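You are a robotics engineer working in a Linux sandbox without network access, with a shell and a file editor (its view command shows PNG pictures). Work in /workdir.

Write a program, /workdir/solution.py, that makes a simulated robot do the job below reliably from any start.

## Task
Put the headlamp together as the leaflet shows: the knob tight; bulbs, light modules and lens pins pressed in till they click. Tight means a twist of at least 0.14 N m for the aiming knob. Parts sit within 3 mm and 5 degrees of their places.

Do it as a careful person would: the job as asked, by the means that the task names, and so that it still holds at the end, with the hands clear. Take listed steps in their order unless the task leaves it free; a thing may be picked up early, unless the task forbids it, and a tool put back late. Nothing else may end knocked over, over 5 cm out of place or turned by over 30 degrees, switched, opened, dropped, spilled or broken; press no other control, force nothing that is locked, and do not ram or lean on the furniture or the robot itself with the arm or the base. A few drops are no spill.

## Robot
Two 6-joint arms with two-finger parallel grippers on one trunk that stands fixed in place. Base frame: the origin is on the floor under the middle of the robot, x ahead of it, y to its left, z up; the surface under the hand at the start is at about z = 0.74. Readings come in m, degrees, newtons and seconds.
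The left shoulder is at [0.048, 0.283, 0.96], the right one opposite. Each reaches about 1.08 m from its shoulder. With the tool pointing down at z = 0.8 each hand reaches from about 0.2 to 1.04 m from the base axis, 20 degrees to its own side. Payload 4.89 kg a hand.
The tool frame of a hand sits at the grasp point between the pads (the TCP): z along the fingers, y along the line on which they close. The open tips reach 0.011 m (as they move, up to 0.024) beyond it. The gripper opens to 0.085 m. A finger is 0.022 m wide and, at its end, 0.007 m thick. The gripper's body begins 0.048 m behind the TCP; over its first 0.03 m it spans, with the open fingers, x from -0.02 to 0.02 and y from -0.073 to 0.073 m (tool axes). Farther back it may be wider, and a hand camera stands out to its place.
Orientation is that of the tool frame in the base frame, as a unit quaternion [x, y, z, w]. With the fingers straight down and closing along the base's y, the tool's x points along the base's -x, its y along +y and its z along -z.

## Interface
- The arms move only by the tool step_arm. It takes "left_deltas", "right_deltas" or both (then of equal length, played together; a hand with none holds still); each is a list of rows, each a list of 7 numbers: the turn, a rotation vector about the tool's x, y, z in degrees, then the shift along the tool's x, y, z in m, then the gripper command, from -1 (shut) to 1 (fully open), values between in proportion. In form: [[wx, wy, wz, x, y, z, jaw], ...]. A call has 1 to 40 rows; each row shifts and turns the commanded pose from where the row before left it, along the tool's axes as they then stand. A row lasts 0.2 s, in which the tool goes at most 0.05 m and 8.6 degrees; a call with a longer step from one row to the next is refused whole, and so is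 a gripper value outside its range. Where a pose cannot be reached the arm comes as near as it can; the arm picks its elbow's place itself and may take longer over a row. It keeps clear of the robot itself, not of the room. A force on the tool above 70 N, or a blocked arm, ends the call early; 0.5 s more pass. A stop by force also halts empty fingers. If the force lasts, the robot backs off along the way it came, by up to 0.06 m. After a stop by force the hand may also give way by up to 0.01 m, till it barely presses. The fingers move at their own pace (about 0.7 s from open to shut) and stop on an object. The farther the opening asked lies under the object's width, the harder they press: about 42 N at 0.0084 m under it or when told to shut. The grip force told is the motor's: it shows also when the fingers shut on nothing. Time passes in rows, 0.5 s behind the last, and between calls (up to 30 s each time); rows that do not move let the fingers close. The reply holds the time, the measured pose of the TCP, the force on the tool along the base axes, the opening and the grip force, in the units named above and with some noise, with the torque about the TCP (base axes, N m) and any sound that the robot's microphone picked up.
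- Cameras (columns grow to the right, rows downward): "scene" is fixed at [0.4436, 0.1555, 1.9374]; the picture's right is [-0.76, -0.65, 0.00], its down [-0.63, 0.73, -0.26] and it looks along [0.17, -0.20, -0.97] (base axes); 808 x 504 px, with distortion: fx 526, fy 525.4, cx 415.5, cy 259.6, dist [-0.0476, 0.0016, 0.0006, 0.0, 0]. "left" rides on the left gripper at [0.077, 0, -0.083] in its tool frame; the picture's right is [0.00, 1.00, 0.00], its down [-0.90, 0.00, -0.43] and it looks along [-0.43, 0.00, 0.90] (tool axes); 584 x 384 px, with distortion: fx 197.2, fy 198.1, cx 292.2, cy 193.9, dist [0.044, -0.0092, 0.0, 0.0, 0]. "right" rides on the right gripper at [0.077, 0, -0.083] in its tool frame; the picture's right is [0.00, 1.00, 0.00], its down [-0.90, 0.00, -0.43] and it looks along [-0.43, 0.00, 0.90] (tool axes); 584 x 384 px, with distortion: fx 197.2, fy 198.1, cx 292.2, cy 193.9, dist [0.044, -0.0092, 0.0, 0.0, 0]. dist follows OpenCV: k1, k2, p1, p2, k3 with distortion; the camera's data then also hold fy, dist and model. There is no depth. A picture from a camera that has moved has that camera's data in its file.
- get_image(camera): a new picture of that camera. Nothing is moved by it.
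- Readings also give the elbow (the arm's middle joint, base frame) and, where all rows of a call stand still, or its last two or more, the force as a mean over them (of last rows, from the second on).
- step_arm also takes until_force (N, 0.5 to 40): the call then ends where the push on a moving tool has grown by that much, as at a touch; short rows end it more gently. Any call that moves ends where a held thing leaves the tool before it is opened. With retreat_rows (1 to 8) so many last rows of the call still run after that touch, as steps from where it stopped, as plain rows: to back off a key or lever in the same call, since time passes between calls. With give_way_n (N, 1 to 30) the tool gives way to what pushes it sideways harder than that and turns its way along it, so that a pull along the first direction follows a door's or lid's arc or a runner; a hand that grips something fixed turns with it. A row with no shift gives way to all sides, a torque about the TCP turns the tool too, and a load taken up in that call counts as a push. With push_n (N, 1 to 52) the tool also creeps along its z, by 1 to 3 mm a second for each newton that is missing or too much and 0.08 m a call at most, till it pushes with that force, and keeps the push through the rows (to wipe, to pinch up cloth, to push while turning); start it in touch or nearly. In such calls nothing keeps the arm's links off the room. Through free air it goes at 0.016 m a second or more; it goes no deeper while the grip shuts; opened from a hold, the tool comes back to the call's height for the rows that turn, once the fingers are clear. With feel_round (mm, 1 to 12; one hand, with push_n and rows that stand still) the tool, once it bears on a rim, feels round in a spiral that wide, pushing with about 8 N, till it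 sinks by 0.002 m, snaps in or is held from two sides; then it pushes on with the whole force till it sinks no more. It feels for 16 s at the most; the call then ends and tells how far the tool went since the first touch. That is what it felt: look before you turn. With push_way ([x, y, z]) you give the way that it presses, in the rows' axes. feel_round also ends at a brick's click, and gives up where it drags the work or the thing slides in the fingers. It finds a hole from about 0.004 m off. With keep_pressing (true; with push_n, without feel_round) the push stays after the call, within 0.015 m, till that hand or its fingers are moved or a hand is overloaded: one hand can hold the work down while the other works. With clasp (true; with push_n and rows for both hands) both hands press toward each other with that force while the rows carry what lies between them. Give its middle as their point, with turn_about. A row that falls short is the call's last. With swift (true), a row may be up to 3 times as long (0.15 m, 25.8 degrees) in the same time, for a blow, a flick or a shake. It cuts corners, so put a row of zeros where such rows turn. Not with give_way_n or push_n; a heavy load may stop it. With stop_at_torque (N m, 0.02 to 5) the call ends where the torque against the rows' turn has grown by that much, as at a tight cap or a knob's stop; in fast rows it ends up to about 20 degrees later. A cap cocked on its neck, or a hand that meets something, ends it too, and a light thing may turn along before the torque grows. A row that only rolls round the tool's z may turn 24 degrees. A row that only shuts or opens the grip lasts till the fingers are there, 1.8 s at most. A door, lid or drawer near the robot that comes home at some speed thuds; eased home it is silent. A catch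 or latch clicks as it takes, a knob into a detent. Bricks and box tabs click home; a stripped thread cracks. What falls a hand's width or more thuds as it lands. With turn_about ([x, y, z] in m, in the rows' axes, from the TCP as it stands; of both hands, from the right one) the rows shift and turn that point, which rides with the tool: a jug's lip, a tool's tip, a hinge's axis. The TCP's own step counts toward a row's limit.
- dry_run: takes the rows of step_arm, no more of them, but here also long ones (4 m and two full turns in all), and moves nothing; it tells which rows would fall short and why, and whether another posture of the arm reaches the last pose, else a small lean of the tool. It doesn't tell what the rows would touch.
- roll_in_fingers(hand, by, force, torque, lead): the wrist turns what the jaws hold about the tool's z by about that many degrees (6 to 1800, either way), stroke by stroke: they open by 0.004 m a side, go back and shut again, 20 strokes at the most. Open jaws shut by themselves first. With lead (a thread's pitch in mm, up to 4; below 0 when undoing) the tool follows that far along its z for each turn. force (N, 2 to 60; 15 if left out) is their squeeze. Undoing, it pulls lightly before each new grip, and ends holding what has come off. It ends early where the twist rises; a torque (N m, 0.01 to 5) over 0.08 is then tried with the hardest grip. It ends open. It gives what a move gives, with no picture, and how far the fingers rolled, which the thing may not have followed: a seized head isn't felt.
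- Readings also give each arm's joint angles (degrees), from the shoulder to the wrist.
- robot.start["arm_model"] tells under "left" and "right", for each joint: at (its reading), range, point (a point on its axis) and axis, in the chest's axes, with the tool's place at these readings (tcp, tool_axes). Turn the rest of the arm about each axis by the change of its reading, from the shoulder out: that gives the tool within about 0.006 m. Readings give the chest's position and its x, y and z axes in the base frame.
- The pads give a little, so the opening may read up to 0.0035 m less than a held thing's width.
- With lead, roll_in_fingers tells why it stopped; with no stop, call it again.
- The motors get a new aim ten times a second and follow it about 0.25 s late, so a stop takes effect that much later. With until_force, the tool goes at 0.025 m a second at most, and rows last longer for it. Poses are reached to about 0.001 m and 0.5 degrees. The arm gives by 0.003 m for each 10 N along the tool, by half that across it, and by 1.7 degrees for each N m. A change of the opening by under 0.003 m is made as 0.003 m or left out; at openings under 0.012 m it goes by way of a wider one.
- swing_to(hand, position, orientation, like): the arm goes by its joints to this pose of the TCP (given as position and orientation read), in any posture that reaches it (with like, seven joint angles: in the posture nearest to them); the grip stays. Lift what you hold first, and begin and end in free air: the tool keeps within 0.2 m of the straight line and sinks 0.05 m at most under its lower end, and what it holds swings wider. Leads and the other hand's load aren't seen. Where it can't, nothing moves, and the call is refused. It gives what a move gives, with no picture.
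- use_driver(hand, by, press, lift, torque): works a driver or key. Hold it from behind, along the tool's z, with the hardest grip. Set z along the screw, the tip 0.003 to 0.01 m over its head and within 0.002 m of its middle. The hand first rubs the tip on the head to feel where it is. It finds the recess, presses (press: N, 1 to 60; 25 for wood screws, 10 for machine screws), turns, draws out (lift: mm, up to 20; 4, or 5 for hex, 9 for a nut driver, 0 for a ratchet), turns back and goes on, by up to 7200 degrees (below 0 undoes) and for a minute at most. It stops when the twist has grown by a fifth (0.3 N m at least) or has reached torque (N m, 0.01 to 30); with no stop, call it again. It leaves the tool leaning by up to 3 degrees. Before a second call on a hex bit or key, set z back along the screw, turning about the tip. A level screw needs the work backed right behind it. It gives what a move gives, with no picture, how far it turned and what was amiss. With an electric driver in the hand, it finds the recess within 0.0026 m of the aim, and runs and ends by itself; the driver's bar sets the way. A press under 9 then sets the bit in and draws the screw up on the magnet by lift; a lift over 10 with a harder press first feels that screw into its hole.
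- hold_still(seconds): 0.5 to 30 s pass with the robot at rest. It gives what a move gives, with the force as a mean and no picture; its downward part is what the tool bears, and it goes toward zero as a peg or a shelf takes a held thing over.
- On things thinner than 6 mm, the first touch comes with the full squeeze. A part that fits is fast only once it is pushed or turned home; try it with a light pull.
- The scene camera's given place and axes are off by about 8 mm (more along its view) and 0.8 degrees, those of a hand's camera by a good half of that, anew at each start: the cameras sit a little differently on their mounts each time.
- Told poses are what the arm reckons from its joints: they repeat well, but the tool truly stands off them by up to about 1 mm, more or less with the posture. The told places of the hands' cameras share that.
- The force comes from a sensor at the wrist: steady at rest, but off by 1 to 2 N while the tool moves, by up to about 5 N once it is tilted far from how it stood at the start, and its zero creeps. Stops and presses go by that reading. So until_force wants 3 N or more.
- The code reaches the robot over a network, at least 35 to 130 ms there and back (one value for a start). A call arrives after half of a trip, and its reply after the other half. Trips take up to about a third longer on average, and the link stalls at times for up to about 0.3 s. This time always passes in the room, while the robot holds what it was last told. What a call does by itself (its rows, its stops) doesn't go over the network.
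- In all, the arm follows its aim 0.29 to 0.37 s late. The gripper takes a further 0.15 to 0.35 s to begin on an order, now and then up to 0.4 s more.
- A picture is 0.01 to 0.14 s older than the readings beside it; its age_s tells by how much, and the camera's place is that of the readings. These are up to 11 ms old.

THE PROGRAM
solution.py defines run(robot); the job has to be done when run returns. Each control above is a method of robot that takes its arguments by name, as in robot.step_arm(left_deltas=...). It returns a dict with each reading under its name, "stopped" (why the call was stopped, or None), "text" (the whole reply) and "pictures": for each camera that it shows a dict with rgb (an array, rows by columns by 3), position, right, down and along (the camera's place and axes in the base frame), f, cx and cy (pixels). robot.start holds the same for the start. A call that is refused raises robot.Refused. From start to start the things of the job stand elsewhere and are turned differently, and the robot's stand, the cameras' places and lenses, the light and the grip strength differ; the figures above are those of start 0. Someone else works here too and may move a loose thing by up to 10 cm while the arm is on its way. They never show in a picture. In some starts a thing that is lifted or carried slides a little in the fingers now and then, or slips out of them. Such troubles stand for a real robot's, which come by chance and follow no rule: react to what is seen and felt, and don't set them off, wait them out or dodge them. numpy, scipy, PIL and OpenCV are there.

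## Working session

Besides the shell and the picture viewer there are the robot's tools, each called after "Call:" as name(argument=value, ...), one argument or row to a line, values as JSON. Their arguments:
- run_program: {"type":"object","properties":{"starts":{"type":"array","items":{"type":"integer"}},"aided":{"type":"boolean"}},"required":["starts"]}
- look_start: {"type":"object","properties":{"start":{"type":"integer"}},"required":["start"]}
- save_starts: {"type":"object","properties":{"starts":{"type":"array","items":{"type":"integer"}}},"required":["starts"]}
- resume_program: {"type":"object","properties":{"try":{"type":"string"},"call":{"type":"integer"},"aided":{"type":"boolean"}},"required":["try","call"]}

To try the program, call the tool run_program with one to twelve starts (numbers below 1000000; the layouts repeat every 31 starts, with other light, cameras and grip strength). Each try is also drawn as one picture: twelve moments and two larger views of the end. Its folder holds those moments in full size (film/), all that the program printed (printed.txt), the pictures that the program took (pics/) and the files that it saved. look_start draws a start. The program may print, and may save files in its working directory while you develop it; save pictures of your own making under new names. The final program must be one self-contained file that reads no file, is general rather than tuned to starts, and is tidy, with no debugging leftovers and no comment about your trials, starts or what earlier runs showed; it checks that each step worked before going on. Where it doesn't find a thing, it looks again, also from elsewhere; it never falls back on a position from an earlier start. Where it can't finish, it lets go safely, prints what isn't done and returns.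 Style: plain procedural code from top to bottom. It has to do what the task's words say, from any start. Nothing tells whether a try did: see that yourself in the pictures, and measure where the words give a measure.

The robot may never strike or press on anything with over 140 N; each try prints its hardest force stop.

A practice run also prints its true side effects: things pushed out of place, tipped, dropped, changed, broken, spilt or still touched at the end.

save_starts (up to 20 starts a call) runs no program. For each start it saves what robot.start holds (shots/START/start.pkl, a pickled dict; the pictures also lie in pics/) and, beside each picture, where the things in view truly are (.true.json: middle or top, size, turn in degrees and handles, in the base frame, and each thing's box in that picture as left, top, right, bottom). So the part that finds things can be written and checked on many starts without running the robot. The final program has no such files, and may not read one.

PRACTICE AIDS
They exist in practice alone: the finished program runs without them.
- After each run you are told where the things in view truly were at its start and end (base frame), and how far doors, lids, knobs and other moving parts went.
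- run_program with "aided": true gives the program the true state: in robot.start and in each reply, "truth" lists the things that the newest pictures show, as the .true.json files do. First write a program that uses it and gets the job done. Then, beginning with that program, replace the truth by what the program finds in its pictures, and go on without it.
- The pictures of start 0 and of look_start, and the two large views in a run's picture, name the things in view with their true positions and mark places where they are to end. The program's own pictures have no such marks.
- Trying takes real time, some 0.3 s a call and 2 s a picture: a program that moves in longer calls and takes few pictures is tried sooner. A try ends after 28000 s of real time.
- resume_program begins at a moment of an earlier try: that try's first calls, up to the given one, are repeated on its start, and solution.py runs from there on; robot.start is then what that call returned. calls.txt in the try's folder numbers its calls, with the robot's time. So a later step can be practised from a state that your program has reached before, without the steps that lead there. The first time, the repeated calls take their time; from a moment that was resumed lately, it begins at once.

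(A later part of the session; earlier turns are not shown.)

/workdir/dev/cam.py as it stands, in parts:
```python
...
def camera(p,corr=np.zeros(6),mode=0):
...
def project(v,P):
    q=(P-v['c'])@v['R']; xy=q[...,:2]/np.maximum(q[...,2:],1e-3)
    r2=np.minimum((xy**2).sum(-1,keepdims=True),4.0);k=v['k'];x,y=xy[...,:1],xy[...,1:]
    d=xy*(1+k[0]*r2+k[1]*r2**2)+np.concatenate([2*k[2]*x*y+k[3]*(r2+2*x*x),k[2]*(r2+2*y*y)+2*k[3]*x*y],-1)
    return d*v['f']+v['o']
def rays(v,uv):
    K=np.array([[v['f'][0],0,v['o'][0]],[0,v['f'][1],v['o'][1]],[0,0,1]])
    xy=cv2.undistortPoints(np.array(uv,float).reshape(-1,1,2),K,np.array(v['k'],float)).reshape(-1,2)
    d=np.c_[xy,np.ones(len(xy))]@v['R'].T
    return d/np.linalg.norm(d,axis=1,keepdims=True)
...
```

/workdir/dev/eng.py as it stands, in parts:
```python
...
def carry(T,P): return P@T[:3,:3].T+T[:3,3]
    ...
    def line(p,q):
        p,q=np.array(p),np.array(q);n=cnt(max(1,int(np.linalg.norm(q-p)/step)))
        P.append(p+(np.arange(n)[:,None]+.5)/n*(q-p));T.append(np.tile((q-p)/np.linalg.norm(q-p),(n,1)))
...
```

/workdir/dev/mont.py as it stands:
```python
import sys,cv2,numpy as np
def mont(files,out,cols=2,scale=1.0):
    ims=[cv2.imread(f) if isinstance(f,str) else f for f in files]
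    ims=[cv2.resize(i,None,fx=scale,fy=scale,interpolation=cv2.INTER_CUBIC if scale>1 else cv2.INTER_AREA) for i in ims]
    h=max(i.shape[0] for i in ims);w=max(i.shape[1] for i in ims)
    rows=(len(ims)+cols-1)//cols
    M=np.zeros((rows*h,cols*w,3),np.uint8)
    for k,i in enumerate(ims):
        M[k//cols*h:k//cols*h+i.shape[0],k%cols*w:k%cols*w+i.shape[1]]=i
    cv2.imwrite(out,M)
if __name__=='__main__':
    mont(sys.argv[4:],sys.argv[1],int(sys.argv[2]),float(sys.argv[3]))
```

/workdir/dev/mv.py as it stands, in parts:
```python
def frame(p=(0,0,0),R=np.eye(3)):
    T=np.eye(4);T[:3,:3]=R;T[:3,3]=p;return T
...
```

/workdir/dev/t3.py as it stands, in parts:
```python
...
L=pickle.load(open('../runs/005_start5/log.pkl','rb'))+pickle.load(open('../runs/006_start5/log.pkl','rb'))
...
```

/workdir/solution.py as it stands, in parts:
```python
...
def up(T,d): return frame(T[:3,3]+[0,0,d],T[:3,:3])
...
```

View /workdir/view/a.png

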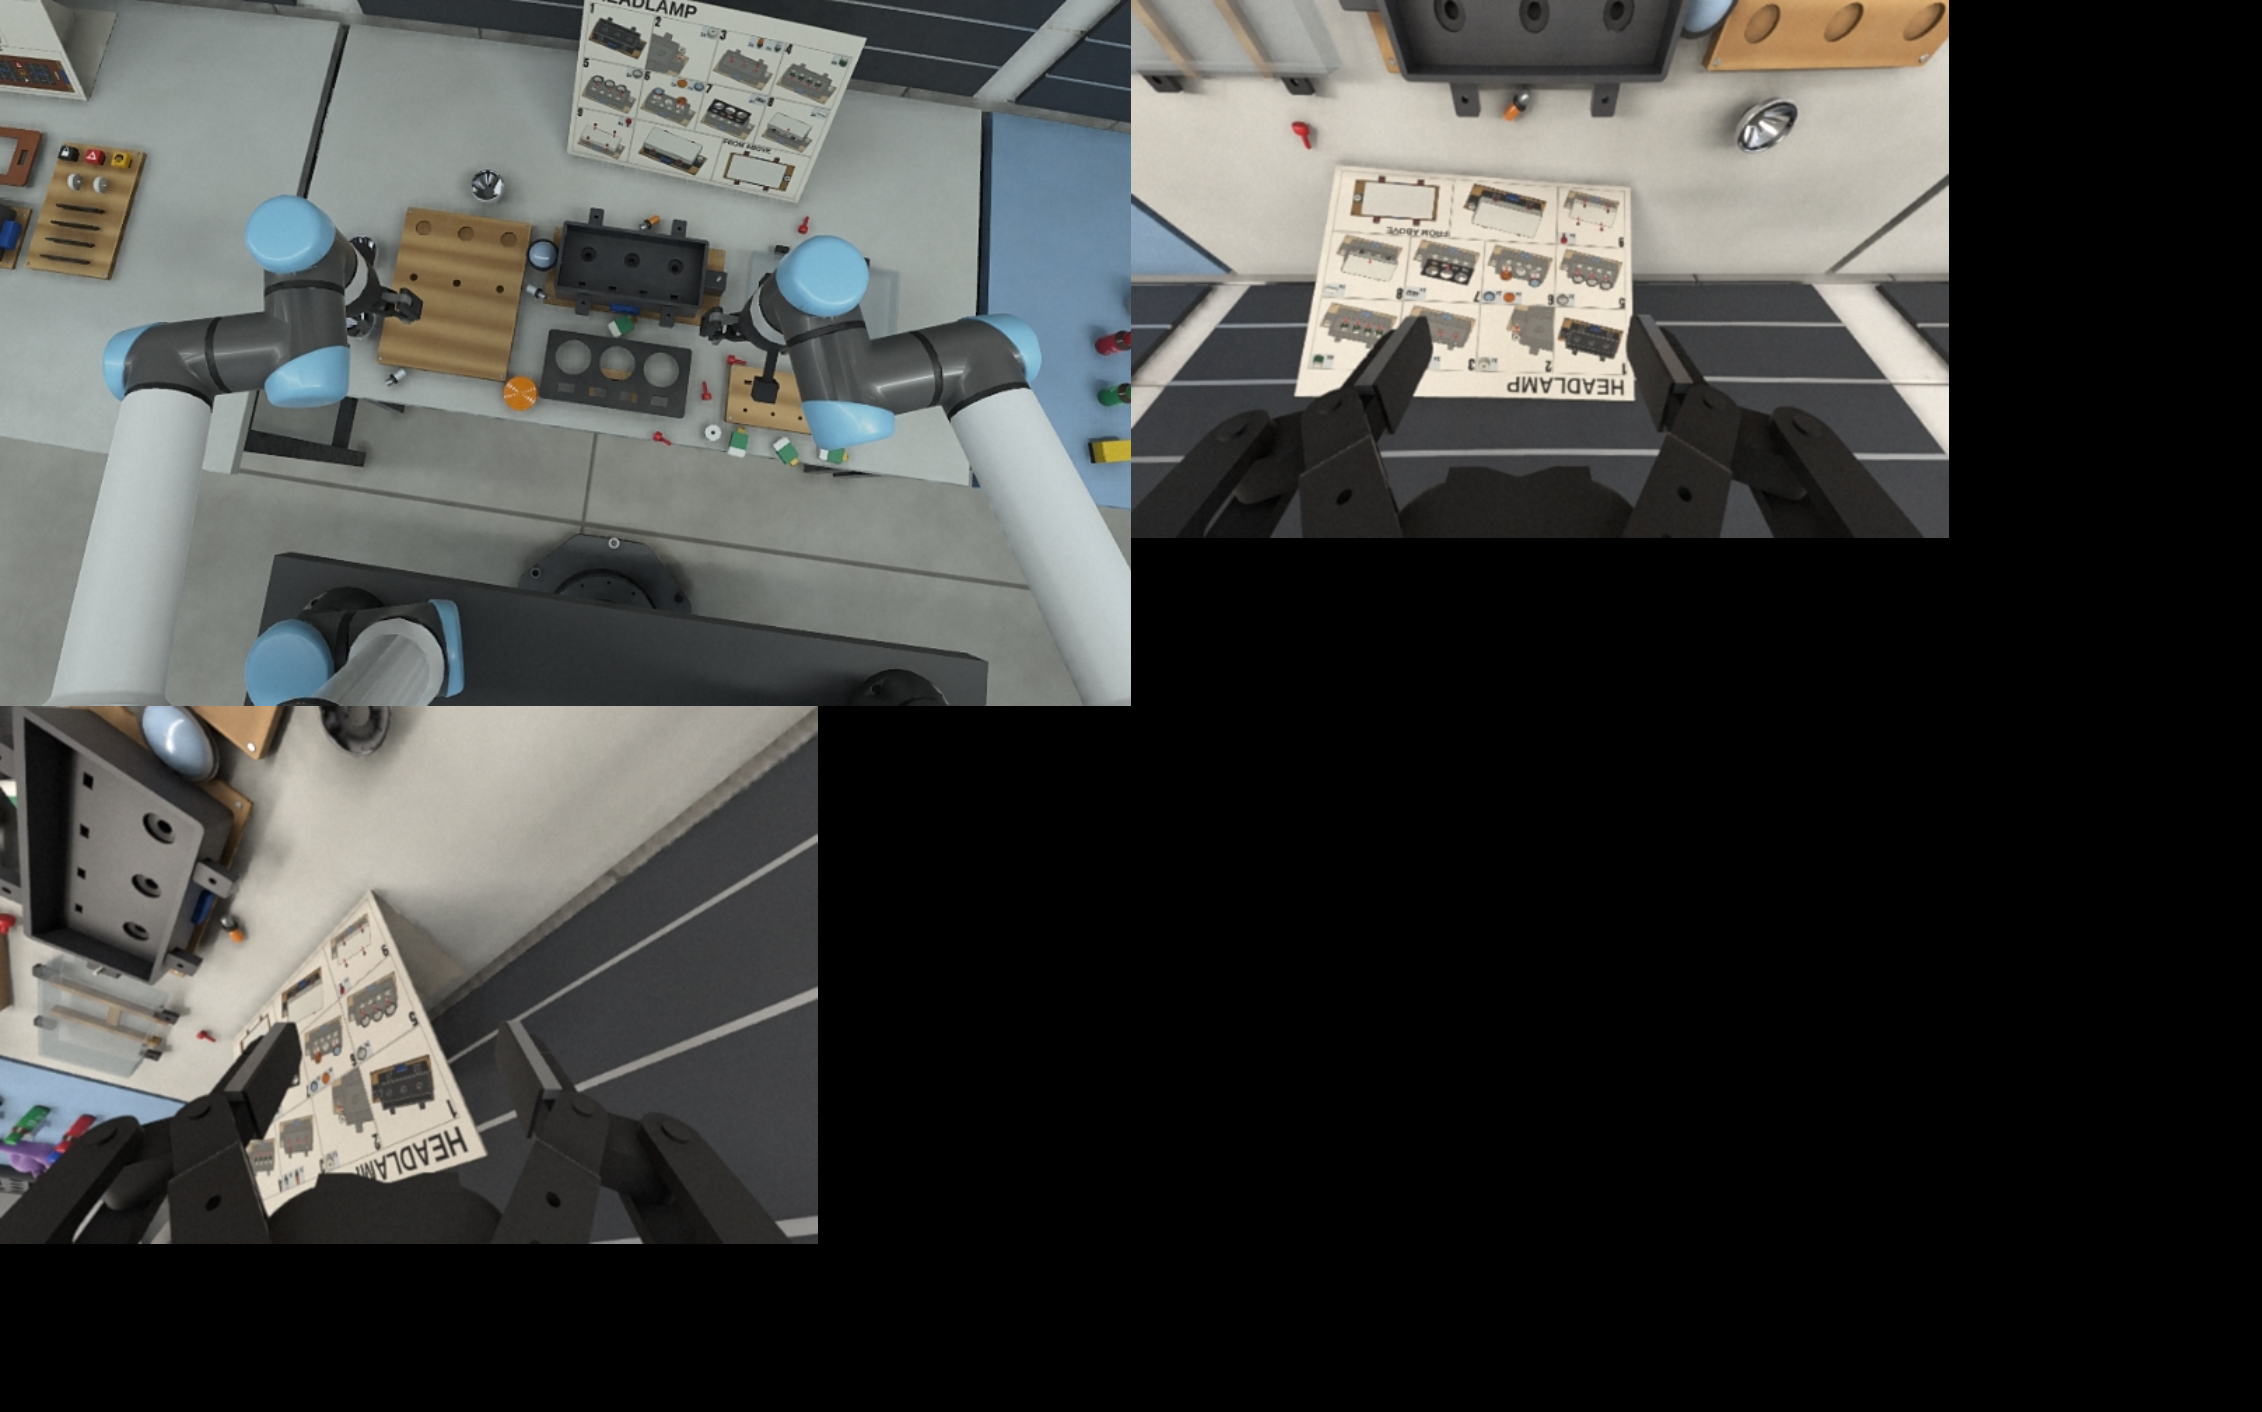

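```bash
cd /workdir/dev; python3 - <<'E'
from t3 import *
C=pickle.load(open('g4.pkl','rb'));C=C[1] if isinstance(C,tuple) else C
s=pickle.load(open('../shots/5/start.pkl','rb'))
vs=camera(s['pictures']['scene']);v3=camera(L[23],C['left']);v4=camera(L[24],C['left'])
B=np.array([.7043,.0695,.74])
def ray(v,u,o=(0,0)): return v['c'],rays(v,[(np.array(u)-o)/1.4])[0]
def tri(*rs):
    A=sum(np.eye(3)-np.outer(d,d) for c,d in rs);b=sum((np.eye(3)-np.outer(d,d))@c for c,d in rs);return (np.linalg.solve(A,b)-B)*1000
def pl(r,z=.74): c,d=r;return (c+d*(z-c[2])/d[2]-B)*1000
o3=(1131,0);o4=(0,706)
print('BL',tri(ray(v3,(1631,187),o3),ray(v4,(372,890),o4)),pl(ray(v3,(1631,187),o3)),pl(ray(vs,(568,151))))
print('BR',pl(ray(v3,(1336,166),o3)),pl(ray(vs,(796,202))))
print('TL',tri(ray(v3,(1634,399),o3),ray(v4,(487,1156),o4)))
print('TR',tri(ray(v3,(1295,395),o3),ray(vs,(866,38))))
for u in[(969,483),(983,114),(345,27),(400,401),(305,190)]: print(u,pl(ray(vs,u)))
for u in[(1131,212),(1228,272),(1945,178),(1828,272)]: print(u,pl(ray(v3,u,o3)))
for u in[(276,553),(987,660)]: print('chest',[pl(ray(vs,u),z)+B*1000 for z in(.78,.8)])
import sys
ims=[]
for i in(39,41,43,45,47,48,49,50):
    p=L[i];print(i,p['state']['left_opening'],p['state']['left_position'],p['state']['left_orientation'])
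E
```

```text
BL [214.201  141.5966   6.5369] [217.1074 144.6023   0.    ] [211.3232 157.1543   0.    ]
BR [ 184.7481 -283.2447    0.    ] [ 184.9695 -259.0249    0.    ]
TL [361.2525 128.3514 266.2674]
TR [ 316.2451 -269.9998  272.9088]
(969, 483) [-257.5951 -601.9649    0.    ]
(983, 114) [ 423.2001 -586.3416    0.    ]
(345, 27) [394.5883 618.1127   0.    ]
(400, 401) [-283.072  355.845    0.   ]
(305, 190) [ 59.3963 608.631    0.    ]
(1131, 212) [ 268.8649 -645.9705    0.    ]
(1228, 272) [ 418.9508 -623.0554    0.    ]
(1945, 178) [209.417  590.7146   0.    ]
(1828, 272) [422.78   594.1789   0.    ]
chest [array([148.7604, 556.0605, 780.    ]), array([151.8817, 547.8924, 800.    ])]
chest [array([ 175.9314, -561.8625,  780.    ]), array([ 178.5668, -550.0391,  800.    ])]
39 0.0853 [0.5501, 0.1201, 1.1004] [-0.001, 1.0, 0.0, 0.0]
41 0.0424 [0.5501, 0.1201, 1.1004] [-0.001, 1.0, 0.0, 0.0]
43 0.0216 [0.5501, 0.1201, 1.1004] [-0.001, 1.0, 0.0, 0.0]
45 0.0 [0.5499, 0.1201, 1.0993] [-0.001, 1.0, 0.0, 0.0]
47 0.0853 [0.5499, 0.1201, 1.101] [-0.705, 0.709, 0.001, 0.001]
48 0.0424 [0.5498, 0.1201, 1.0993] [0.708, -0.706, -0.001, -0.001]
49 0.0211 [0.5499, 0.12, 1.1003] [0.708, -0.706, 0.003, 0.002]
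50 0.0 [0.5504, 0.1204, 1.1001] [0.708, -0.706, -0.001, -0.001]
```

```bash
cd /workdir/dev
python3 - <<'E'
from t3 import *
C=pickle.load(open('g4.pkl','rb'));C=C[1] if isinstance(C,tuple) else C
ims=[]
for i in(39,43,45,47,49,50):
    p=L[i];v=camera(p,C['right']);s=p['state'];T=frame(s['left_position'],Rot.from_quat(s['left_orientation']).as_matrix())
    d=(v['c']-T[:3,3])@T[:3,:3];ax=0 if abs(d[1])>abs(d[0]) else 1
    A,Bz=np.meshgrid(np.arange(-110,110,.5),np.arange(-170,40,.5));P=np.zeros(A.shape+(3,));P[...,ax]=A/1000;P[...,2]=Bz/1000
    uv=project(v,carry(T,P)).astype(np.float32);im=cv2.remap(p['rgb'],uv[...,0],uv[...,1],cv2.INTER_CUBIC)
    im=(255*(im/255.)**.5).astype(np.uint8)[:,:,::-1].copy()
    for k in range(-100,101,20): cv2.line(im,((k+110)*2,0),((k+110)*2,420),(0,200,0) if k else (0,0,255),1) if k%40==0 else 0
    for k in range(-160,41,20): cv2.line(im,(0,(k+170)*2),(440,(k+170)*2),(0,200,0) if k else (0,0,255),1) if k%40==0 else 0
    print(i,ax,(d*1000).round(),s['left_opening']);ims.append(im)
mont(ims,'../view/a.png',3,1.25)
E
```

```text
39 0 [  -0. -258.  -56.] 0.0853
43 0 [  -0. -258.  -56.] 0.0216
45 0 [  -1. -258.  -57.] 0.0
47 1 [258.  -3. -56.] 0.0853
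49 1 [258.  -0. -54.] 0.0211
50 1 [258.   0. -57.] 0.0
```

View /workdir/view/a.png

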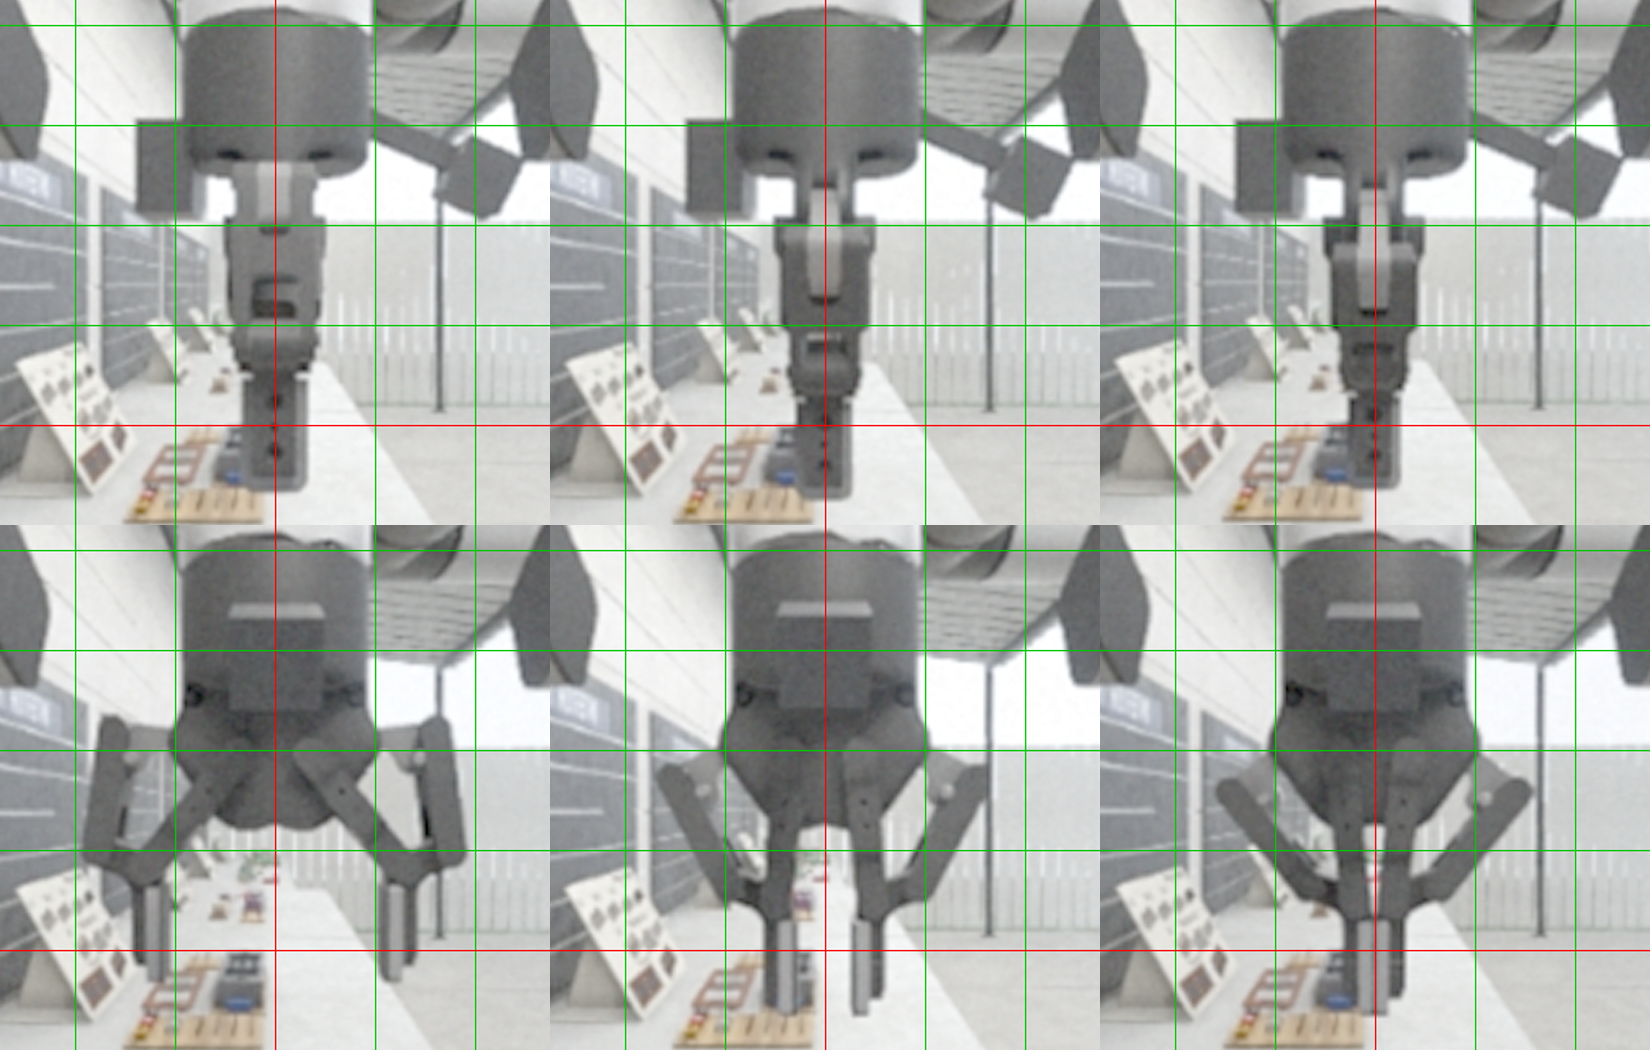

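```bash
mkdir -p /workdir/src; cd /workdir/src
cat > 10_shapes.py <<'E'
"""Assembles the headlamp as its leaflet shows.

Lengths are in mm and angles in degrees. Poses are 4x4 matrices in the bench frame: its origin lies on
the table under the middle of the housing, x points away from the robot, y to the left and z up.
"""
import cv2
import numpy as np
from scipy.spatial.transform import Rotation

UP = np.array([0.0, 0.0, 1.0])
S = {}  # what the program knows: robot, readings, calibration of each arm, the loose things


# ---------------------------------------------------------------- poses

def pose(p=(0, 0, 0), R=np.eye(3)):
    p, R = np.asarray(p, float), np.asarray(R, float)
    T = np.zeros(np.broadcast_shapes(p.shape[:-1], R.shape[:-2]) + (4, 4))
    T[..., :3, :3], T[..., :3, 3], T[..., 3, 3] = R, p, 1
    return T


def turn(axis, angle):
    """Rotation matrices about the axis "x", "y" or "z"."""
    i = "xyz".index(axis)
    j, k = (i + 1) % 3, (i + 2) % 3
    a = np.radians(angle)
    R = np.zeros(np.shape(a) + (3, 3))
    R[..., i, i], R[..., j, j], R[..., k, k] = 1, np.cos(a), np.cos(a)
    R[..., j, k], R[..., k, j] = -np.sin(a), np.sin(a)
    return R


def twist(vector):
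    return Rotation.from_rotvec(vector, degrees=True).as_matrix()


def angle_of(R):
    return np.degrees(np.arccos(np.clip((np.trace(R, axis1=-2, axis2=-1) - 1) / 2, -1, 1)))


def inverse(T):
    R = np.swapaxes(T[..., :3, :3], -1, -2)
    return pose(-(R @ T[..., :3, 3:])[..., 0], R)


def carry(T, points):
    return points @ np.swapaxes(T[..., :3, :3], -1, -2) + (T[..., None, :3, 3] if np.ndim(points) > 1 else T[..., :3, 3])


def shifted(T, by):
    return pose(T[..., :3, 3] + by, T[..., :3, :3])


def unit(v):
    return v / (np.linalg.norm(v, axis=-1, keepdims=True) + 1e-9)


def grid(*axes):
    return np.stack(np.meshgrid(*axes, indexing="ij"), -1).reshape(-1, len(axes)).astype(float)


# ---------------------------------------------------------------- shapes of the fixtures and the parts

def box(x, y, z0, z1, length, width, colour):
    return "box", x, y, z0, z1, length / 2, width / 2, colour


def cone(x, y, z0, z1, bottom, top, colour):
    return "cone", x, y, z0, z1, bottom / 2, top / 2, colour


def rod(x, y, z0, z1, diameter, colour):
    return cone(x, y, z0, z1, diameter, diameter, colour)


SOCKETS = [(17, 74), (17, 0), (17, -74)]
SLOTS = [(-36, 78), (-36, 26), (-36, -26), (-36, -78)]
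EARS = [(76, 70), (76, -70), (-76, 70), (-76, -70)]
STUD = (0, -147)
BULB_HOLDERS = [(-60, y) for y in (215, 290, 365)]
BOWL_HOLDERS = [(30, y) for y in (215, 290, 365)]
MODULE_HOLDERS = [(-158, y) for y in (-220, -266, -312, -358)]
PIN_HOLDERS = [(-205, y) for y in (-220, -266, -312, -358)]
TABLE = (-274, 420, -600, 600)

HOUSING = ([box(0, -13, 0, 8, 140, 293, "wood"), box(0, 0, 8, 67, 120, 244, "dark"), box(0, -141, 8, 50, 32, 38, "dark"),
            box(0, 0, 8, 29, 138, 49, "clamp"), rod(*STUD, 50, 61.5, 5.5, "metal")]
           + [box(x, y, 45.5, 61, 32, 23.6, "dark") for x, y in EARS]
           + [box(0, 0, 36.5, 67, 108, 232, "hole")]
           + [rod(x, y, 45.5, 61, 6.5, "hole") for x, y in EARS]
           + [rod(x, y, 28, 36.5, 26.8, "hole") for x, y in SOCKETS]
           + [rod(x, y, 15, 28, 12.3, "hole") for x, y in SOCKETS]
           + [box(x, y, 25, 36.5, 6.5, 12.4, "hole") for x, y in SLOTS])
LEFT_BOARD = ([box(-75, 290, 0, 18, 280, 220, "wood")]
              + [rod(x, y, 5, 18, 13, "hole") for x, y in BULB_HOLDERS]
              + [rod(x, y, 12, 18, 28, "hole") for x, y in BOWL_HOLDERS])
RIGHT_BOARD = ([box(-180, -300, 0, 16, 96, 220, "wood")]
               + [box(x, y, 5, 16, 7.3, 13.3, "hole") for x, y in MODULE_HOLDERS]
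               + [rod(x, y, 3, 16, 6.5, "hole") for x, y in PIN_HOLDERS])
RAILS = [box(0, -325 + y, 0, 14, 142, 12, "wood") for y in (-40, 40)]
FIXTURES = [HOUSING, LEFT_BOARD, RIGHT_BOARD, RAILS]


def depth(shape, points):
    """Signed distance from the shape's surface, below zero inside."""
    d = np.full(points.shape[:-1], 1e3)
    for form, x, y, z0, z1, a, b, colour in shape:
        X, Y, Z = points[..., 0] - x, points[..., 1] - y, points[..., 2]
        if form == "box":
            e = np.maximum(abs(X) - a, abs(Y) - b)
        else:
            radius = a + (b - a) * np.clip((Z - z0) / (z1 - z0), 0, 1)
            e = (np.hypot(X, Y) - radius) * (z1 - z0) / np.hypot(z1 - z0, b - a)
        if colour == "hole":
            d = np.maximum(d, -np.maximum(e, np.maximum(z0 - Z, Z - z1 - 3)))
        else:
            d = np.minimum(d, np.maximum(e, np.maximum(z0 - Z, Z - z1)))
    return d


def outline(shape, eye, step):
    """Points on the edges and silhouettes that show from the eye, and their directions."""
    points, ways = [], []

    def line(p, q):
        p, q = np.array(p, float), np.array(q, float)
        n = max(1, int(np.linalg.norm(q - p) / step))
        points.append(p + (np.arange(n)[:, None] + 0.5) / n * (q - p))
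        ways.append(np.tile(unit(q - p), (n, 1)))

    for form, x, y, z0, z1, a, b, colour in shape:
        if form == "box":
            corners = [(x - a, y - b), (x + a, y - b), (x + a, y + b), (x - a, y + b)]
            for i in range(4):
                line((*corners[i - 1], z0), (*corners[i], z0))
                line((*corners[i - 1], z1), (*corners[i], z1))
                line((*corners[i], z0), (*corners[i], z1))
            continue
        for radius, z in ((a, z0), (b, z1)):
            t = np.linspace(0, 2 * np.pi, max(10, int(2 * np.pi * radius / step)), endpoint=False)
            points.append(np.c_[x + radius * np.cos(t), y + radius * np.sin(t), np.full_like(t, z)])
            ways.append(np.c_[-np.sin(t), np.cos(t), 0 * t])
        cosine = (a + (b - a) * (eye[2] - z0) / (z1 - z0)) / (np.hypot(eye[0] - x, eye[1] - y) + 1e-6)
        if colour != "hole" and abs(cosine) < 1:
            for t in np.arctan2(eye[1] - y, eye[0] - x) + np.arccos(cosine) * np.array([-1, 1]):
                line((x + a * np.cos(t), y + a * np.sin(t), z0), (x + b * np.cos(t), y + b * np.sin(t), z1))
    points, ways = np.concatenate(points), np.concatenate(ways)
    steps = np.array([1.5, 3, 5, 8, 12, 17, 23, 30, 38, 47, 58, 70, 85])
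    sight = points[:, None] + steps[:, None] * unit(eye - points)[:, None]
    seen = (abs(depth(shape, points)) < 0.3) & (depth(shape, sight).min(1) > -0.1)
    return points[seen], ways[seen]


E
cat > 20_arm.py <<'E'
# ---------------------------------------------------------------- the arms

SIDE = {"left": 1.0, "right": -1.0}
JOINT_LIMITS = np.array([[-165, -85, 12, -60, 20, -170], [165, 105, 158, 265, 160, 170]])
TOOL_DOWN = np.diag([-1.0, 1.0, -1.0])
CAMERA_MOUNT = pose([77, 0, -83.3], turn("y", -25.5) @ turn("z", 90))
FULLY_OPEN = 85.0


def tip(opening):
    """How far the finger tips reach beyond the TCP."""
    return np.sqrt(57.5 ** 2 - (opening / 2 - 5.5) ** 2) - 33


def arm_base(hand):
    return np.array([60, 420 * SIDE[hand], 960])


def joints_for(hand, T):
    """Joint angles for tool poses (NaN out of reach), and points along the wrist and the forearm in the base frame."""
    T, side = S[hand]["bench"] @ T, SIDE[hand]
    x, y, z, p = (T[..., :3, i] for i in range(4))
    wrist = p - 242 * z - arm_base(hand)
    with np.errstate(invalid="ignore"):
        heading = np.arctan2(wrist[..., 1], wrist[..., 0]) + side * np.arcsin(134 / np.hypot(wrist[..., 0], wrist[..., 1]))
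        ahead = np.stack([np.cos(heading), np.sin(heading), 0 * heading], -1)
        across = np.cross(UP, ahead)
        link = unit(np.cross(z, across))
        knuckle = wrist - 100 * link
        out, high = (knuckle * ahead).sum(-1), knuckle[..., 2]
        bend = np.arccos((out ** 2 + high ** 2 - 425 ** 2 - 392 ** 2) / (2 * 425 * 392))
        lean = np.arctan2(out, high) - np.arctan2(392 * np.sin(bend), 425 + 392 * np.cos(bend))
        angles = [-side * heading, lean, bend, lean + bend + np.arctan2(link[..., 2], (link * ahead).sum(-1)),
                  np.arccos(-side * (z * across).sum(-1)), -side * np.arctan2((y * link).sum(-1), -(x * link).sum(-1))]
    elbow = 425 * (np.sin(lean)[..., None] * ahead + np.cos(lean)[..., None] * UP)
    forearm = knuckle + 127 * side * across
    links = [wrist + 55 * z, wrist, knuckle, (knuckle + forearm) / 2, forearm, (3 * forearm + elbow) / 4, (forearm + elbow) / 2]
    return np.degrees(np.stack(angles, -1)), np.stack(links, -2) + arm_base(hand)


def tool_for(hand, joints):
    """Tool poses for joint angles."""
    side = SIDE[hand]
    q = np.radians(joints).T[..., None]
    ahead = np.cos(q[0]) * [1, 0, 0] - side * np.sin(q[0]) * np.array([0, 1, 0])
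    across = np.cross(UP, ahead)
    link = np.cos(q[3] - q[1] - q[2]) * ahead + np.sin(q[3] - q[1] - q[2]) * UP
    z = -side * np.cos(q[4]) * across + np.sin(q[4]) * np.cross(across, link)
    x = -np.cos(q[5]) * link + side * np.sin(q[5]) * np.cross(z, link)
    p = (arm_base(hand) + (425 * np.sin(q[1]) + 392 * np.sin(q[1] + q[2])) * ahead - 134 * side * across
         + (425 * np.cos(q[1]) + 392 * np.cos(q[1] + q[2])) * UP + 100 * link + 242 * z)
    return inverse(S[hand]["bench"]) @ pose(p, np.stack([x, np.cross(z, x), z], -1))


def hand_points(opening):
    """Points on the fingers and points on the rest of the hand, in the tool frame."""
    y, z = opening / 2, tip(opening)
    fingers = np.concatenate([grid([-11, -5.5, 0, 5.5, 11], [y, y + 3.5, y + 7], [z]),
                              grid([-11, 11], [y, y + 7], z - np.array([4, 8, 13, 19, 27, 36])),
                              grid([-8, 0, 8], [y + 13], z - np.array([6, 12, 20, 30])),
                              grid([-14, 0, 14], [y + 1, y + 9, y + 17], [z - 38]),
                              grid([-14, 14], [y + 25], [z - 43]), grid([-14, 0, 14], [y + 32], [z - 47])])
    ring = turn("z", np.arange(0, 180, 22.5)) @ np.array([38, 0, 0])
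    body = np.concatenate([grid([-20, 20], [y + 7], [z - 46]), grid([-20, 20], [y / 2 + 10], [z / 2 - 60]),
                           grid([-7, 7], [y / 2 + 50], [z - 65]), grid([-7, 7], [67], [z - 90]),
                           grid([-15, 15], [0, 18], [-48]), grid([66, 82, 98], [0, 15], [-84, -112]), grid([50], [6], [-105]),
                           grid([-56, -35], [0, 18], [-83, -120])] + [ring + [0, 0, level] for level in (-98, -125, -155)])
    return [np.concatenate([points, points * [1, -1, 1]]) for points in (fingers, body)]


E
cat > 40_views.py <<'E'
# ---------------------------------------------------------------- pictures

def camera_pose(picture):
    axes = np.array([picture["right"], picture["down"], picture["along"]], float).T
    return pose(np.array(picture["position"]) * 1000, Rotation.from_matrix(axes).as_matrix())


def make_view(picture, hand, opening):
    """An undistorted picture with the pixels marked that the hand itself leaves free."""
    K = np.array([[picture["f"], 0, picture["cx"]], [0, picture["fy"], picture["cy"]], [0, 0, 1]], float)
    height, width = picture["rgb"].shape[:2]
    u, v = cv2.initUndistortRectifyMap(K, np.array(picture["dist"], float), None, K, (width, height), cv2.CV_32FC1)
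    rgb = cv2.remap(picture["rgb"].astype(np.float32) / 255, u, v, cv2.INTER_CUBIC, borderMode=cv2.BORDER_REPLICATE)
    view = {"hand": hand, "K": K, "rgb": np.clip(rgb, 0.004, 1), "told": camera_pose(picture)}
    free = ((u > 1) & (u < width - 2) & (v > 1) & (v < height - 2)).astype(np.uint8)
    if hand:
        view["tool"] = shifted(view["told"], -S[hand]["camera offset"]) @ inverse(CAMERA_MOUNT)
        y, z = opening / 2, tip(opening)
        blocks = [grid([-12, 12], [y - 0.5, y + 8], [z - 38, z + 1]), grid([-9, 9], [y, y + 14], [z - 38, z - 5]),
                  grid([-15, 15], [y - 1, y + 34], [z - 56, z - 37]), grid([-9, 9], [y + 20, 69], [-95, z - 48]),
                  np.r_[grid([-21, 21], [y - 1, y + 15], [z - 44]), grid([-21, 21], [5, 22], [-85])],
                  grid([-17, 17], [0, 30], [-100, -47])]
        mount = CAMERA_MOUNT @ S[hand]["mount"]
        for block in blocks:
            for side in (-1, 1):
                corners = pixels(K, carry(inverse(mount), block * [1, side, 1]))
                cv2.fillConvexPoly(free, cv2.convexHull(np.round(corners).astype(np.int32)), 0)
        free = cv2.erode(free, np.ones((5, 5), np.uint8))
    view["free"] = free
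    view["smooth"] = cv2.GaussianBlur(view["rgb"], (0, 0), 0.7)
    return view


def eye_of(view):
    """The camera's pose in the bench frame, by the present calibration."""
    if not view["hand"]:
        return inverse(S["bench"]) @ view["told"]
    arm = S[view["hand"]]
    return inverse(arm["bench"]) @ view["tool"] @ CAMERA_MOUNT @ arm["mount"]


def pixels(K, points):
    return points[..., :2] / np.maximum(points[..., 2:], 1) * [K[0, 0], K[1, 1]] + K[:2, 2]


def project(view, points):
    zoom = S[view["hand"]]["zoom"] if view["hand"] else 1
    return pixels(view["K"], carry(inverse(eye_of(view)), points) * [zoom, zoom, 1])


def sample(image, uv, outside=0):
    flat = uv.reshape(-1, 2).astype(np.float32)
    flat = np.r_[flat, np.zeros((-len(flat) % 1000, 2), np.float32)].reshape(-1, 1000, 2)
    values = cv2.remap(image, flat, None, cv2.INTER_LINEAR, borderValue=(outside,) * 4)
    return values.reshape(-1, *image.shape[2:])[:uv[..., 0].size].reshape(uv.shape[:-1] + image.shape[2:])


def find_bench(views):
    """Sets the bench frame roughly, by the two wooden boards and the dark housing. Tells how well they matched."""
    S["bench"] = pose([0, 0, 740])
    for hand in SIDE:
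        S[hand]["bench"] = S["bench"]
    xs, ys = np.arange(0, 1400, 5), np.arange(-1200, 1200, 5)
    cells = grid(xs, ys, [18])
    sums, weights = np.zeros((len(cells), 2)), np.full(len(cells), 0.3)
    for view in views:
        rgb = view["smooth"] / np.median(view["smooth"][view["free"] > 0], axis=0)
        red, green, blue = rgb.transpose(2, 0, 1)
        wood = np.clip((red - blue) / (red + blue) / 0.2, 0, 1) * (abs(2 * green - red - blue) < 0.4 * (red - blue))
        light = rgb.mean(2) / np.percentile(rgb.mean(2)[view["free"] > 0], 75)
        uv = project(view, cells)
        seen = sample(view["free"], uv)
        sums += seen[:, None] * sample(np.dstack([wood, np.clip((0.65 - light) / 0.2, 0, 1)]).astype(np.float32), uv)
        weights += seen
    maps = (sums / weights[:, None]).reshape(len(xs), len(ys), 2).astype(np.float32)
    offsets = np.arange(-450, 451, 5)
    best = (-1, None)
    for yaw in np.arange(-90, 90, 1.5):
        points = grid(offsets, offsets, [15]) @ turn("z", yaw)
        score = 0
        for shape, channel in (([LEFT_BOARD[0]], 0), ([RIGHT_BOARD[0]], 0), ([HOUSING[1]], 1)):
            d = depth(shape, points).reshape(len(offsets), -1)
            inside, around = d < 0, (d > 3) & (d < 30)
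            kernel = (inside / inside.sum() - around / around.sum()).astype(np.float32)
            score = score + cv2.filter2D(maps[..., channel], -1, kernel, borderType=cv2.BORDER_CONSTANT) / 3
        i, j = np.unravel_index(score.argmax(), score.shape)
        if score[i, j] > best[0]:
            best = (score[i, j], pose([xs[i], ys[j], 740], turn("z", yaw)))
    S["bench"] = S["left"]["bench"] = S["right"]["bench"] = best[1]
    return best[0]


def match_edges(view, shape, T, span, step):
    """For points on the shape's outline: the points, normals in the picture, places of the nearest edges, and weights."""
    eye = eye_of(view)
    points, ways = outline(shape, carry(inverse(T), eye[:3, 3]), step)
    world = carry(T, points)
    uv = project(view, world)
    along = unit(project(view, carry(T, points + ways)) - uv)
    normal = along[:, ::-1] * [1, -1]
    s = np.arange(-span - 2, span + 2.01, 0.5)
    lines = uv[:, None] + s[:, None] * normal[:, None]
    profile = sum(sample(view["smooth"], lines + k * along[:, None]) for k in (-0.8, 0, 0.8)) / 3
    slope = np.linalg.norm(profile[:, 2:] - profile[:, :-2], axis=2)
    contrast = slope / np.sqrt(np.linalg.norm(profile[:, 1:-1], axis=2) + 1e-4)
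    peak = (slope[:, 1:-1] >= slope[:, :-2]) & (slope[:, 1:-1] > slope[:, 2:])
    merit = np.sqrt(contrast[:, 1:-1]) * peak * np.exp(-0.5 * (s[2:-2] / (0.6 * span + 0.5)) ** 2)
    rows, i = np.arange(len(uv)), merit.argmax(1) + 1
    before, at, after = slope[rows, i - 1], slope[rows, i], slope[rows, i + 1]
    offset = np.clip(s[i + 1] + 0.25 * (before - after) / np.minimum(before - 2 * at + after, -1e-9), -span, span)
    weight = np.clip((contrast[rows, i] - 0.012) / 0.03, 0, 1) * (merit.max(1) > 0)
    weight *= sample(view["free"], uv) * (carry(inverse(eye), world)[:, 2] > 30)
    keep = weight > 0
    return points[keep], normal[keep], ((uv * normal).sum(1) + offset)[keep], weight[keep]


def robust_step(residuals, weight, spread, start, scale):
    """One robust Gauss-Newton step; the unknowns stand at start and are expected within spread of zero."""
    n = len(spread)
    r = residuals(np.zeros(n))
    J = np.array([(residuals(d) - r) / 0.02 for d in np.diag(spread) * 0.02]).T
    x = np.zeros(n)
    for _ in range(8):
        w = weight / (1 + ((r + J @ x) / scale) ** 2)
        x = -np.linalg.solve(J.T @ (J * w[:, None]) + np.eye(n), J.T @ (w * r) + start / spread)
    return x * spread, r + J @ x


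def calibrate(hand, views, spans):
    """Fits the camera's mount and the bench's place in this arm's reckoning to the fixtures. Tells the misfit in pixels."""
    arm = S[hand]
    spread = np.array([0.6, 0.6, 0.6, 3, 3, 3, 0.004, 30, 30, 0.3, 3])

    def apply(x):
        arm["mount"], arm["zoom"] = pose(x[3:6], twist(x[:3])), 1 + x[6]
        arm["bench"] = S["bench"] @ pose(x[7:10], turn("z", x[10]))

    for span in spans:
        matches = [(view, match_edges(view, shape, pose(), span, 4)) for view in views for shape in FIXTURES]

        def residuals(dx):
            apply(arm["errors"] + dx)
            return np.concatenate([(project(view, m[0]) * m[1]).sum(1) - m[2] for view, m in matches])

        dx, misfit = robust_step(residuals, np.concatenate([m[3] for _, m in matches]), spread, arm["errors"], span / 5)
        arm["errors"] = arm["errors"] + dx
        apply(arm["errors"])
    return np.median(abs(misfit))


E
cat > ../dev/lib.py <<'E'
import glob,pickle,sys,time,json
sys.path.insert(0,'/workdir/dev')
from mont import mont
for f in sorted(glob.glob('/workdir/src/[0-9]*.py')): exec(compile(open(f).read(),f,'exec'))
np.set_printoptions(precision=2,suppress=True,linewidth=170)
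def init(start):
    S.clear()
    for h in SIDE:
        T=pose(np.array(start[h+'_position'])*1000,Rotation.from_quat(start[h+'_orientation']).as_matrix())
        S[h]={'camera offset':camera_pose(start['pictures'][h])[:3,3]-(T@CAMERA_MOUNT)[:3,3],'mount':pose(),'zoom':1,'errors':np.zeros(11)}
    return [make_view(p,c if c in SIDE else None,85) for c,p in start['pictures'].items()]
def bgr(a,g=.75): return (255*np.clip(a,0,1)**g).astype(np.uint8)[:,:,::-1].copy()
def ortho(v,x0,x1,y0,y1,z,res):
    xs,ys=np.arange(x1,x0,-res),np.arange(y1,y0,-res);uv=project(v,grid(xs,ys,[z])).reshape(len(xs),len(ys),2).astype(np.float32)
    return cv2.remap(v['rgb'],uv,None,cv2.INTER_CUBIC),cv2.remap(v['free'],uv,None,cv2.INTER_NEAREST)
def draw(v,shape,T,im,scale,col=(0,255,0),o=(0,0)):
    P,_=outline(shape,carry(inverse(T),eye_of(v)[:3,3]),2)
    for u in (project(v,carry(T,P))+.5-o)*scale-.5:
        if abs(u).max()<1e4: cv2.circle(im,tuple(int(round(a)) for a in u),0,col,-1)
    return im
E
cd ../dev; cat > b1.py <<'E'
from lib import *
out={};ims=[]
for s in range(34):
    st=pickle.load(open(f'../shots/{s}/start.pkl','rb'));V=init(st);t=time.time()
    sc=find_bench(V);B=S['bench'];m=[calibrate(v['hand'],[v],(8,5,3,2)) for v in V if v['hand']]
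    q=joints_for('left',inverse(S['left']['bench'])@V[[v['hand'] for v in V].index('left')]['tool'])[0]
    print(s,'%.2f'%sc,B[:2,3],'%.1f'%np.degrees(np.arctan2(B[1,0],B[0,0])),np.array(m),S['left']['errors'][7:],S['right']['errors'][7:],S['left']['camera offset'],S['right']['camera offset'],'%.1fs'%(time.time()-t))
    out[s]=B
pickle.dump(out,open('bench.pkl','wb'))
print(q,st['left_joint angles'],tool_for('left',q[None])[0]-inverse(S['left']['bench'])@V[[v['hand'] for v in V].index('left')]['tool'])
E
python3 b1.py
```

```text
0 0.57 [755. -35.] 0.0 [0.26 0.26] [-3.75  0.54  0.03 -0.12] [ 0.68 -0.47  0.02 -0.35] [ 1. -1.  0.] [0.1  0.05 0.3 ] 2.3s
1 0.61 [ 655. -130.] 0.0 [0.23 0.31] [ 3.34  5.05 -0.04  0.01] [ 2.29  1.5  -0.04  0.19] [-0.6 -0.9 -0.3] [ 0.2  0.5 -0. ] 2.2s
2 0.54 [660. -20.] 0.0 [0.24 0.68] [ -7.86 -11.31  -0.     0.27] [ 1.5  -7.73 -0.03 -0.13] [-0.4  1.2  0.1] [ 0.3 -0.5  0.1] 2.2s
3 0.54 [750.  25.] 0.0 [0.35 0.25] [ 4.74 -2.38  0.03  0.18] [ 8.58 -8.22 -0.07  0.09] [-0.1  1.3  0.3] [ 0.2  -0.27  0.2 ] 2.2s
4 0.61 [600. 120.] 0.0 [0.23 0.24] [ 5.49  1.6  -0.01 -0.29] [-0.92 -1.45  0.03 -0.3 ] [ 0.5 -1.   0.2] [-0.2   0.51  0.  ] 2.3s
5 0.51 [700.  75.] 0.0 [0.27 0.29] [  2.82 -10.65  -0.04   0.18] [ 5.14 -6.81  0.   -0.26] [ 0.4  -0.79  0.1 ] [-0.2  0.  -0.2] 2.4s
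6 0.53 [755.  65.] 0.0 [0.3  0.43] [-2.78 -5.5   0.05  0.1 ] [ 2.33  2.83 -0.03  0.02] [-0.67  1.15  0.05] [ 0.5  -0.45  0.  ] 2.4s
7 0.61 [745.  15.] 0.0 [0.28 0.22] [10.62  7.1  -0.03  0.21] [5.32 4.02 0.01 0.34] [ 0.7 -1.   0.3] [0.1  0.15 0.1 ] 2.4s
8 0.60 [660.  25.] 0.0 [0.3 0.7] [-4.74  1.43 -0.    0.68] [-3.2  -5.36 -0.03  0.31] [0.3 1.4 0. ] [ 0.2  -0.33  0.2 ] 2.4s
9 0.55 [ 580. -545.] -45.0 [0.18 1.07] [  3.9  -12.13  -0.03   2.23] [ 9.83 -5.74  0.07  0.13] [-0.5  0.7  0.3] [ 0.8 -0.2  0.2] 2.3s
10 0.53 [705. 115.] 0.0 [0.26 0.2 ] [-2.39  2.86 -0.01 -0.28] [-0.    2.33 -0.12  0.14] [-0.5  0.7  0. ] [ 1.5 -0.1 -2.7] 2.3s
11 0.53 [755.  20.] 1.5 [0.28 0.27] [-2.8  -2.48 -0.05 -1.48] [ 6.76 -0.3  -0.04 -1.19] [ 0.13 -1.43  0.11] [0.27 0.37 0.25] 2.3s
12 0.47 [745.  65.] 0.0 [0.36 0.28] [4.   5.07 0.05 0.08] [13.63  2.9  -0.08  0.16] [-0.6  0.7  0. ] [ 1.3 -0.2 -2. ] 2.3s
13 0.57 [ 645. -125.] 0.0 [0.98 0.89] [ 7.85 -3.93  0.04  0.52] [ 6.99 -9.8  -0.02  1.79] [ 0.2  -1.35 -0.1 ] [0.3 0.3 0.3] 2.3s
14 0.57 [755. -85.] 0.0 [0.24 0.37] [-0.25  3.94 -0.02  0.01] [ 5.86  3.81 -0.04  0.01] [1.5 0.4 0.1] [-0.23 -0.35  0.05] 2.4s
15 0.44 [705.  60.] 1.5 [0.33 0.25] [ 3.68 11.33 -0.07 -0.99] [ 4.84  8.88 -0.05 -1.74] [0.5 1.  0. ] [ 0.17 -0.29  0.05] 2.5s
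16 0.59 [595. 115.] 0.0 [0.49 0.43] [ 8.2  11.43  0.01 -0.15] [ 7.56  3.75 -0.03 -0.01] [0.  1.2 0.3] [ 0.2 -0.3 -0.1] 2.4s
17 0.59 [750.  20.] 0.0 [0.28 0.33] [ 5.14 -0.38 -0.01  0.03] [ 3.11 -0.65  0.05 -0.21] [-0.53 -1.2   0.55] [0.2  0.57 0.2 ] 2.4s
18 0.54 [805.  70.] 0.0 [0.27 0.28] [ 5.09 -0.52 -0.02  0.02] [ 2.72 -0.79 -0.07 -0.24] [-0.6 -1.   0. ] [0.3  0.35 0.  ] 2.4s
19 0.53 [ 665. -480.] -43.5 [0.57 0.68] [-3.59 -6.73 -0.09 -1.18] [-3.6  -0.75 -0.12 -0.84] [ 0.1  -0.93  0.  ] [ 0.9   0.45 -1.4 ] 2.4s
20 0.53 [695. -30.] 0.0 [0.28 0.65] [-1.89 -1.29  0.02 -0.35] [15.83 -5.89 -0.01 -0.13] [0.1 1.1 0.1] [ 0.4   0.13 -0.1 ] 2.4s
21 0.49 [700. 120.] 0.0 [0.29 0.28] [ 6.    2.53 -0.03 -0.1 ] [ 0.85 -1.13 -0.01  0.07] [ 0.6  0.4 -0.1] [ 0.1  -0.03  0.1 ] 2.5s
22 0.66 [850.  65.] 0.0 [0.51 0.27] [ 8.66  2.85  0.04 -0.4 ] [-4.38 16.95  0.08 -0.87] [-0.5   0.35 -0.  ] [ 0.2  -0.35  0.2 ] 2.4s
23 0.55 [800.  30.] 0.0 [0.53 0.46] [  1.18 -15.07  -0.01  -0.03] [ 2.92 -4.31 -0.06 -0.08] [ 0.3 -1.1  0.3] [0.1 0.3 0.1] 2.3s
24 0.65 [ 655. -335.] 0.0 [0.2  0.31] [-2.5   3.15  0.03 -0.47] [-2.49  2.9   0.06 -0.1 ] [ 0.5 -0.7  0.1] [-0.1   0.23  0.1 ] 2.3s
25 0.61 [805.  15.] 0.0 [0.29 0.32] [0.97 9.74 0.03 0.12] [ 4.78 -3.32 -0.03 -0.34] [ 1.4  0.  -0.2] [-0.1   0.05 -0.3 ] 2.3s
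26 0.61 [755. 130.] 0.0 [0.35 0.32] [ 4.99 -4.89 -0.05  0.59] [-3.55 -9.16  0.04  0.62] [ 0.5 -1.4 -0.1] [0.3  0.17 0.  ] 2.3s
27 0.55 [750. 120.] 0.0 [0.25 0.26] [ 6.29  1.66 -0.03  0.27] [ 2.1  -1.56  0.01  0.36] [-0.1   0.95  0.1 ] [ 0.1 -0.4  0.5] 2.3s
28 0.43 [755.  45.] 0.0 [1.09 0.7 ] [-5.07 -6.16 -0.01 -0.14] [-7.51  5.93  0.08  0.31] [-0.2  0.6  0. ] [ 0.37 -0.19 -0.05] 2.2s
29 0.51 [700. -75.] 0.0 [0.32 0.3 ] [ 7.87 -6.84 -0.07  0.18] [ 4.05 -3.68 -0.   -0.05] [0.9 0.8 0.3] [ 0.  -0.6  0.1] 2.2s
30 0.60 [555. 265.] 0.0 [0.37 0.23] [-0.69  3.73 -0.06 -0.54] [-1.12  4.71 -0.06 -0.39] [-1.1  0.2 -0. ] [ 0.57  0.3  -0.05] 2.3s
31 0.45 [745. -35.] 0.0 [0.91 0.38] [ 9.23  0.24 -0.03 -0.21] [11.55 -1.1   0.04 -0.36] [-1.1 -0.1  0.2] [ 0.77 -0.1   0.05] 2.3s
32 0.59 [ 655. -140.] 0.0 [0.3  0.24] [-1.79  7.78  0.03  0.15] [-1.5  11.05 -0.07 -0.21] [0.4 1.  0.3] [-0.13 -0.2   0.35] 2.3s
33 0.54 [645. -35.] 0.0 [0.25 0.22] [12.74  0.54 -0.01 -0.07] [12.15  5.84 -0.11 -0.26] [ 0.7 -0.9  0.2] [ 0.17  0.55 -0.15] 2.3s
[ 12.27   9.27  94.75 104.    89.94  12.21] [12.2, 9.3, 0.0, 94.7, 104.0, 90.0, 12.2] [[ 0.  0. -0.  0.]
 [ 0.  0.  0. -0.]
 [ 0.  0.  0. -0.]
 [ 0.  0.  0.  0.]]
```

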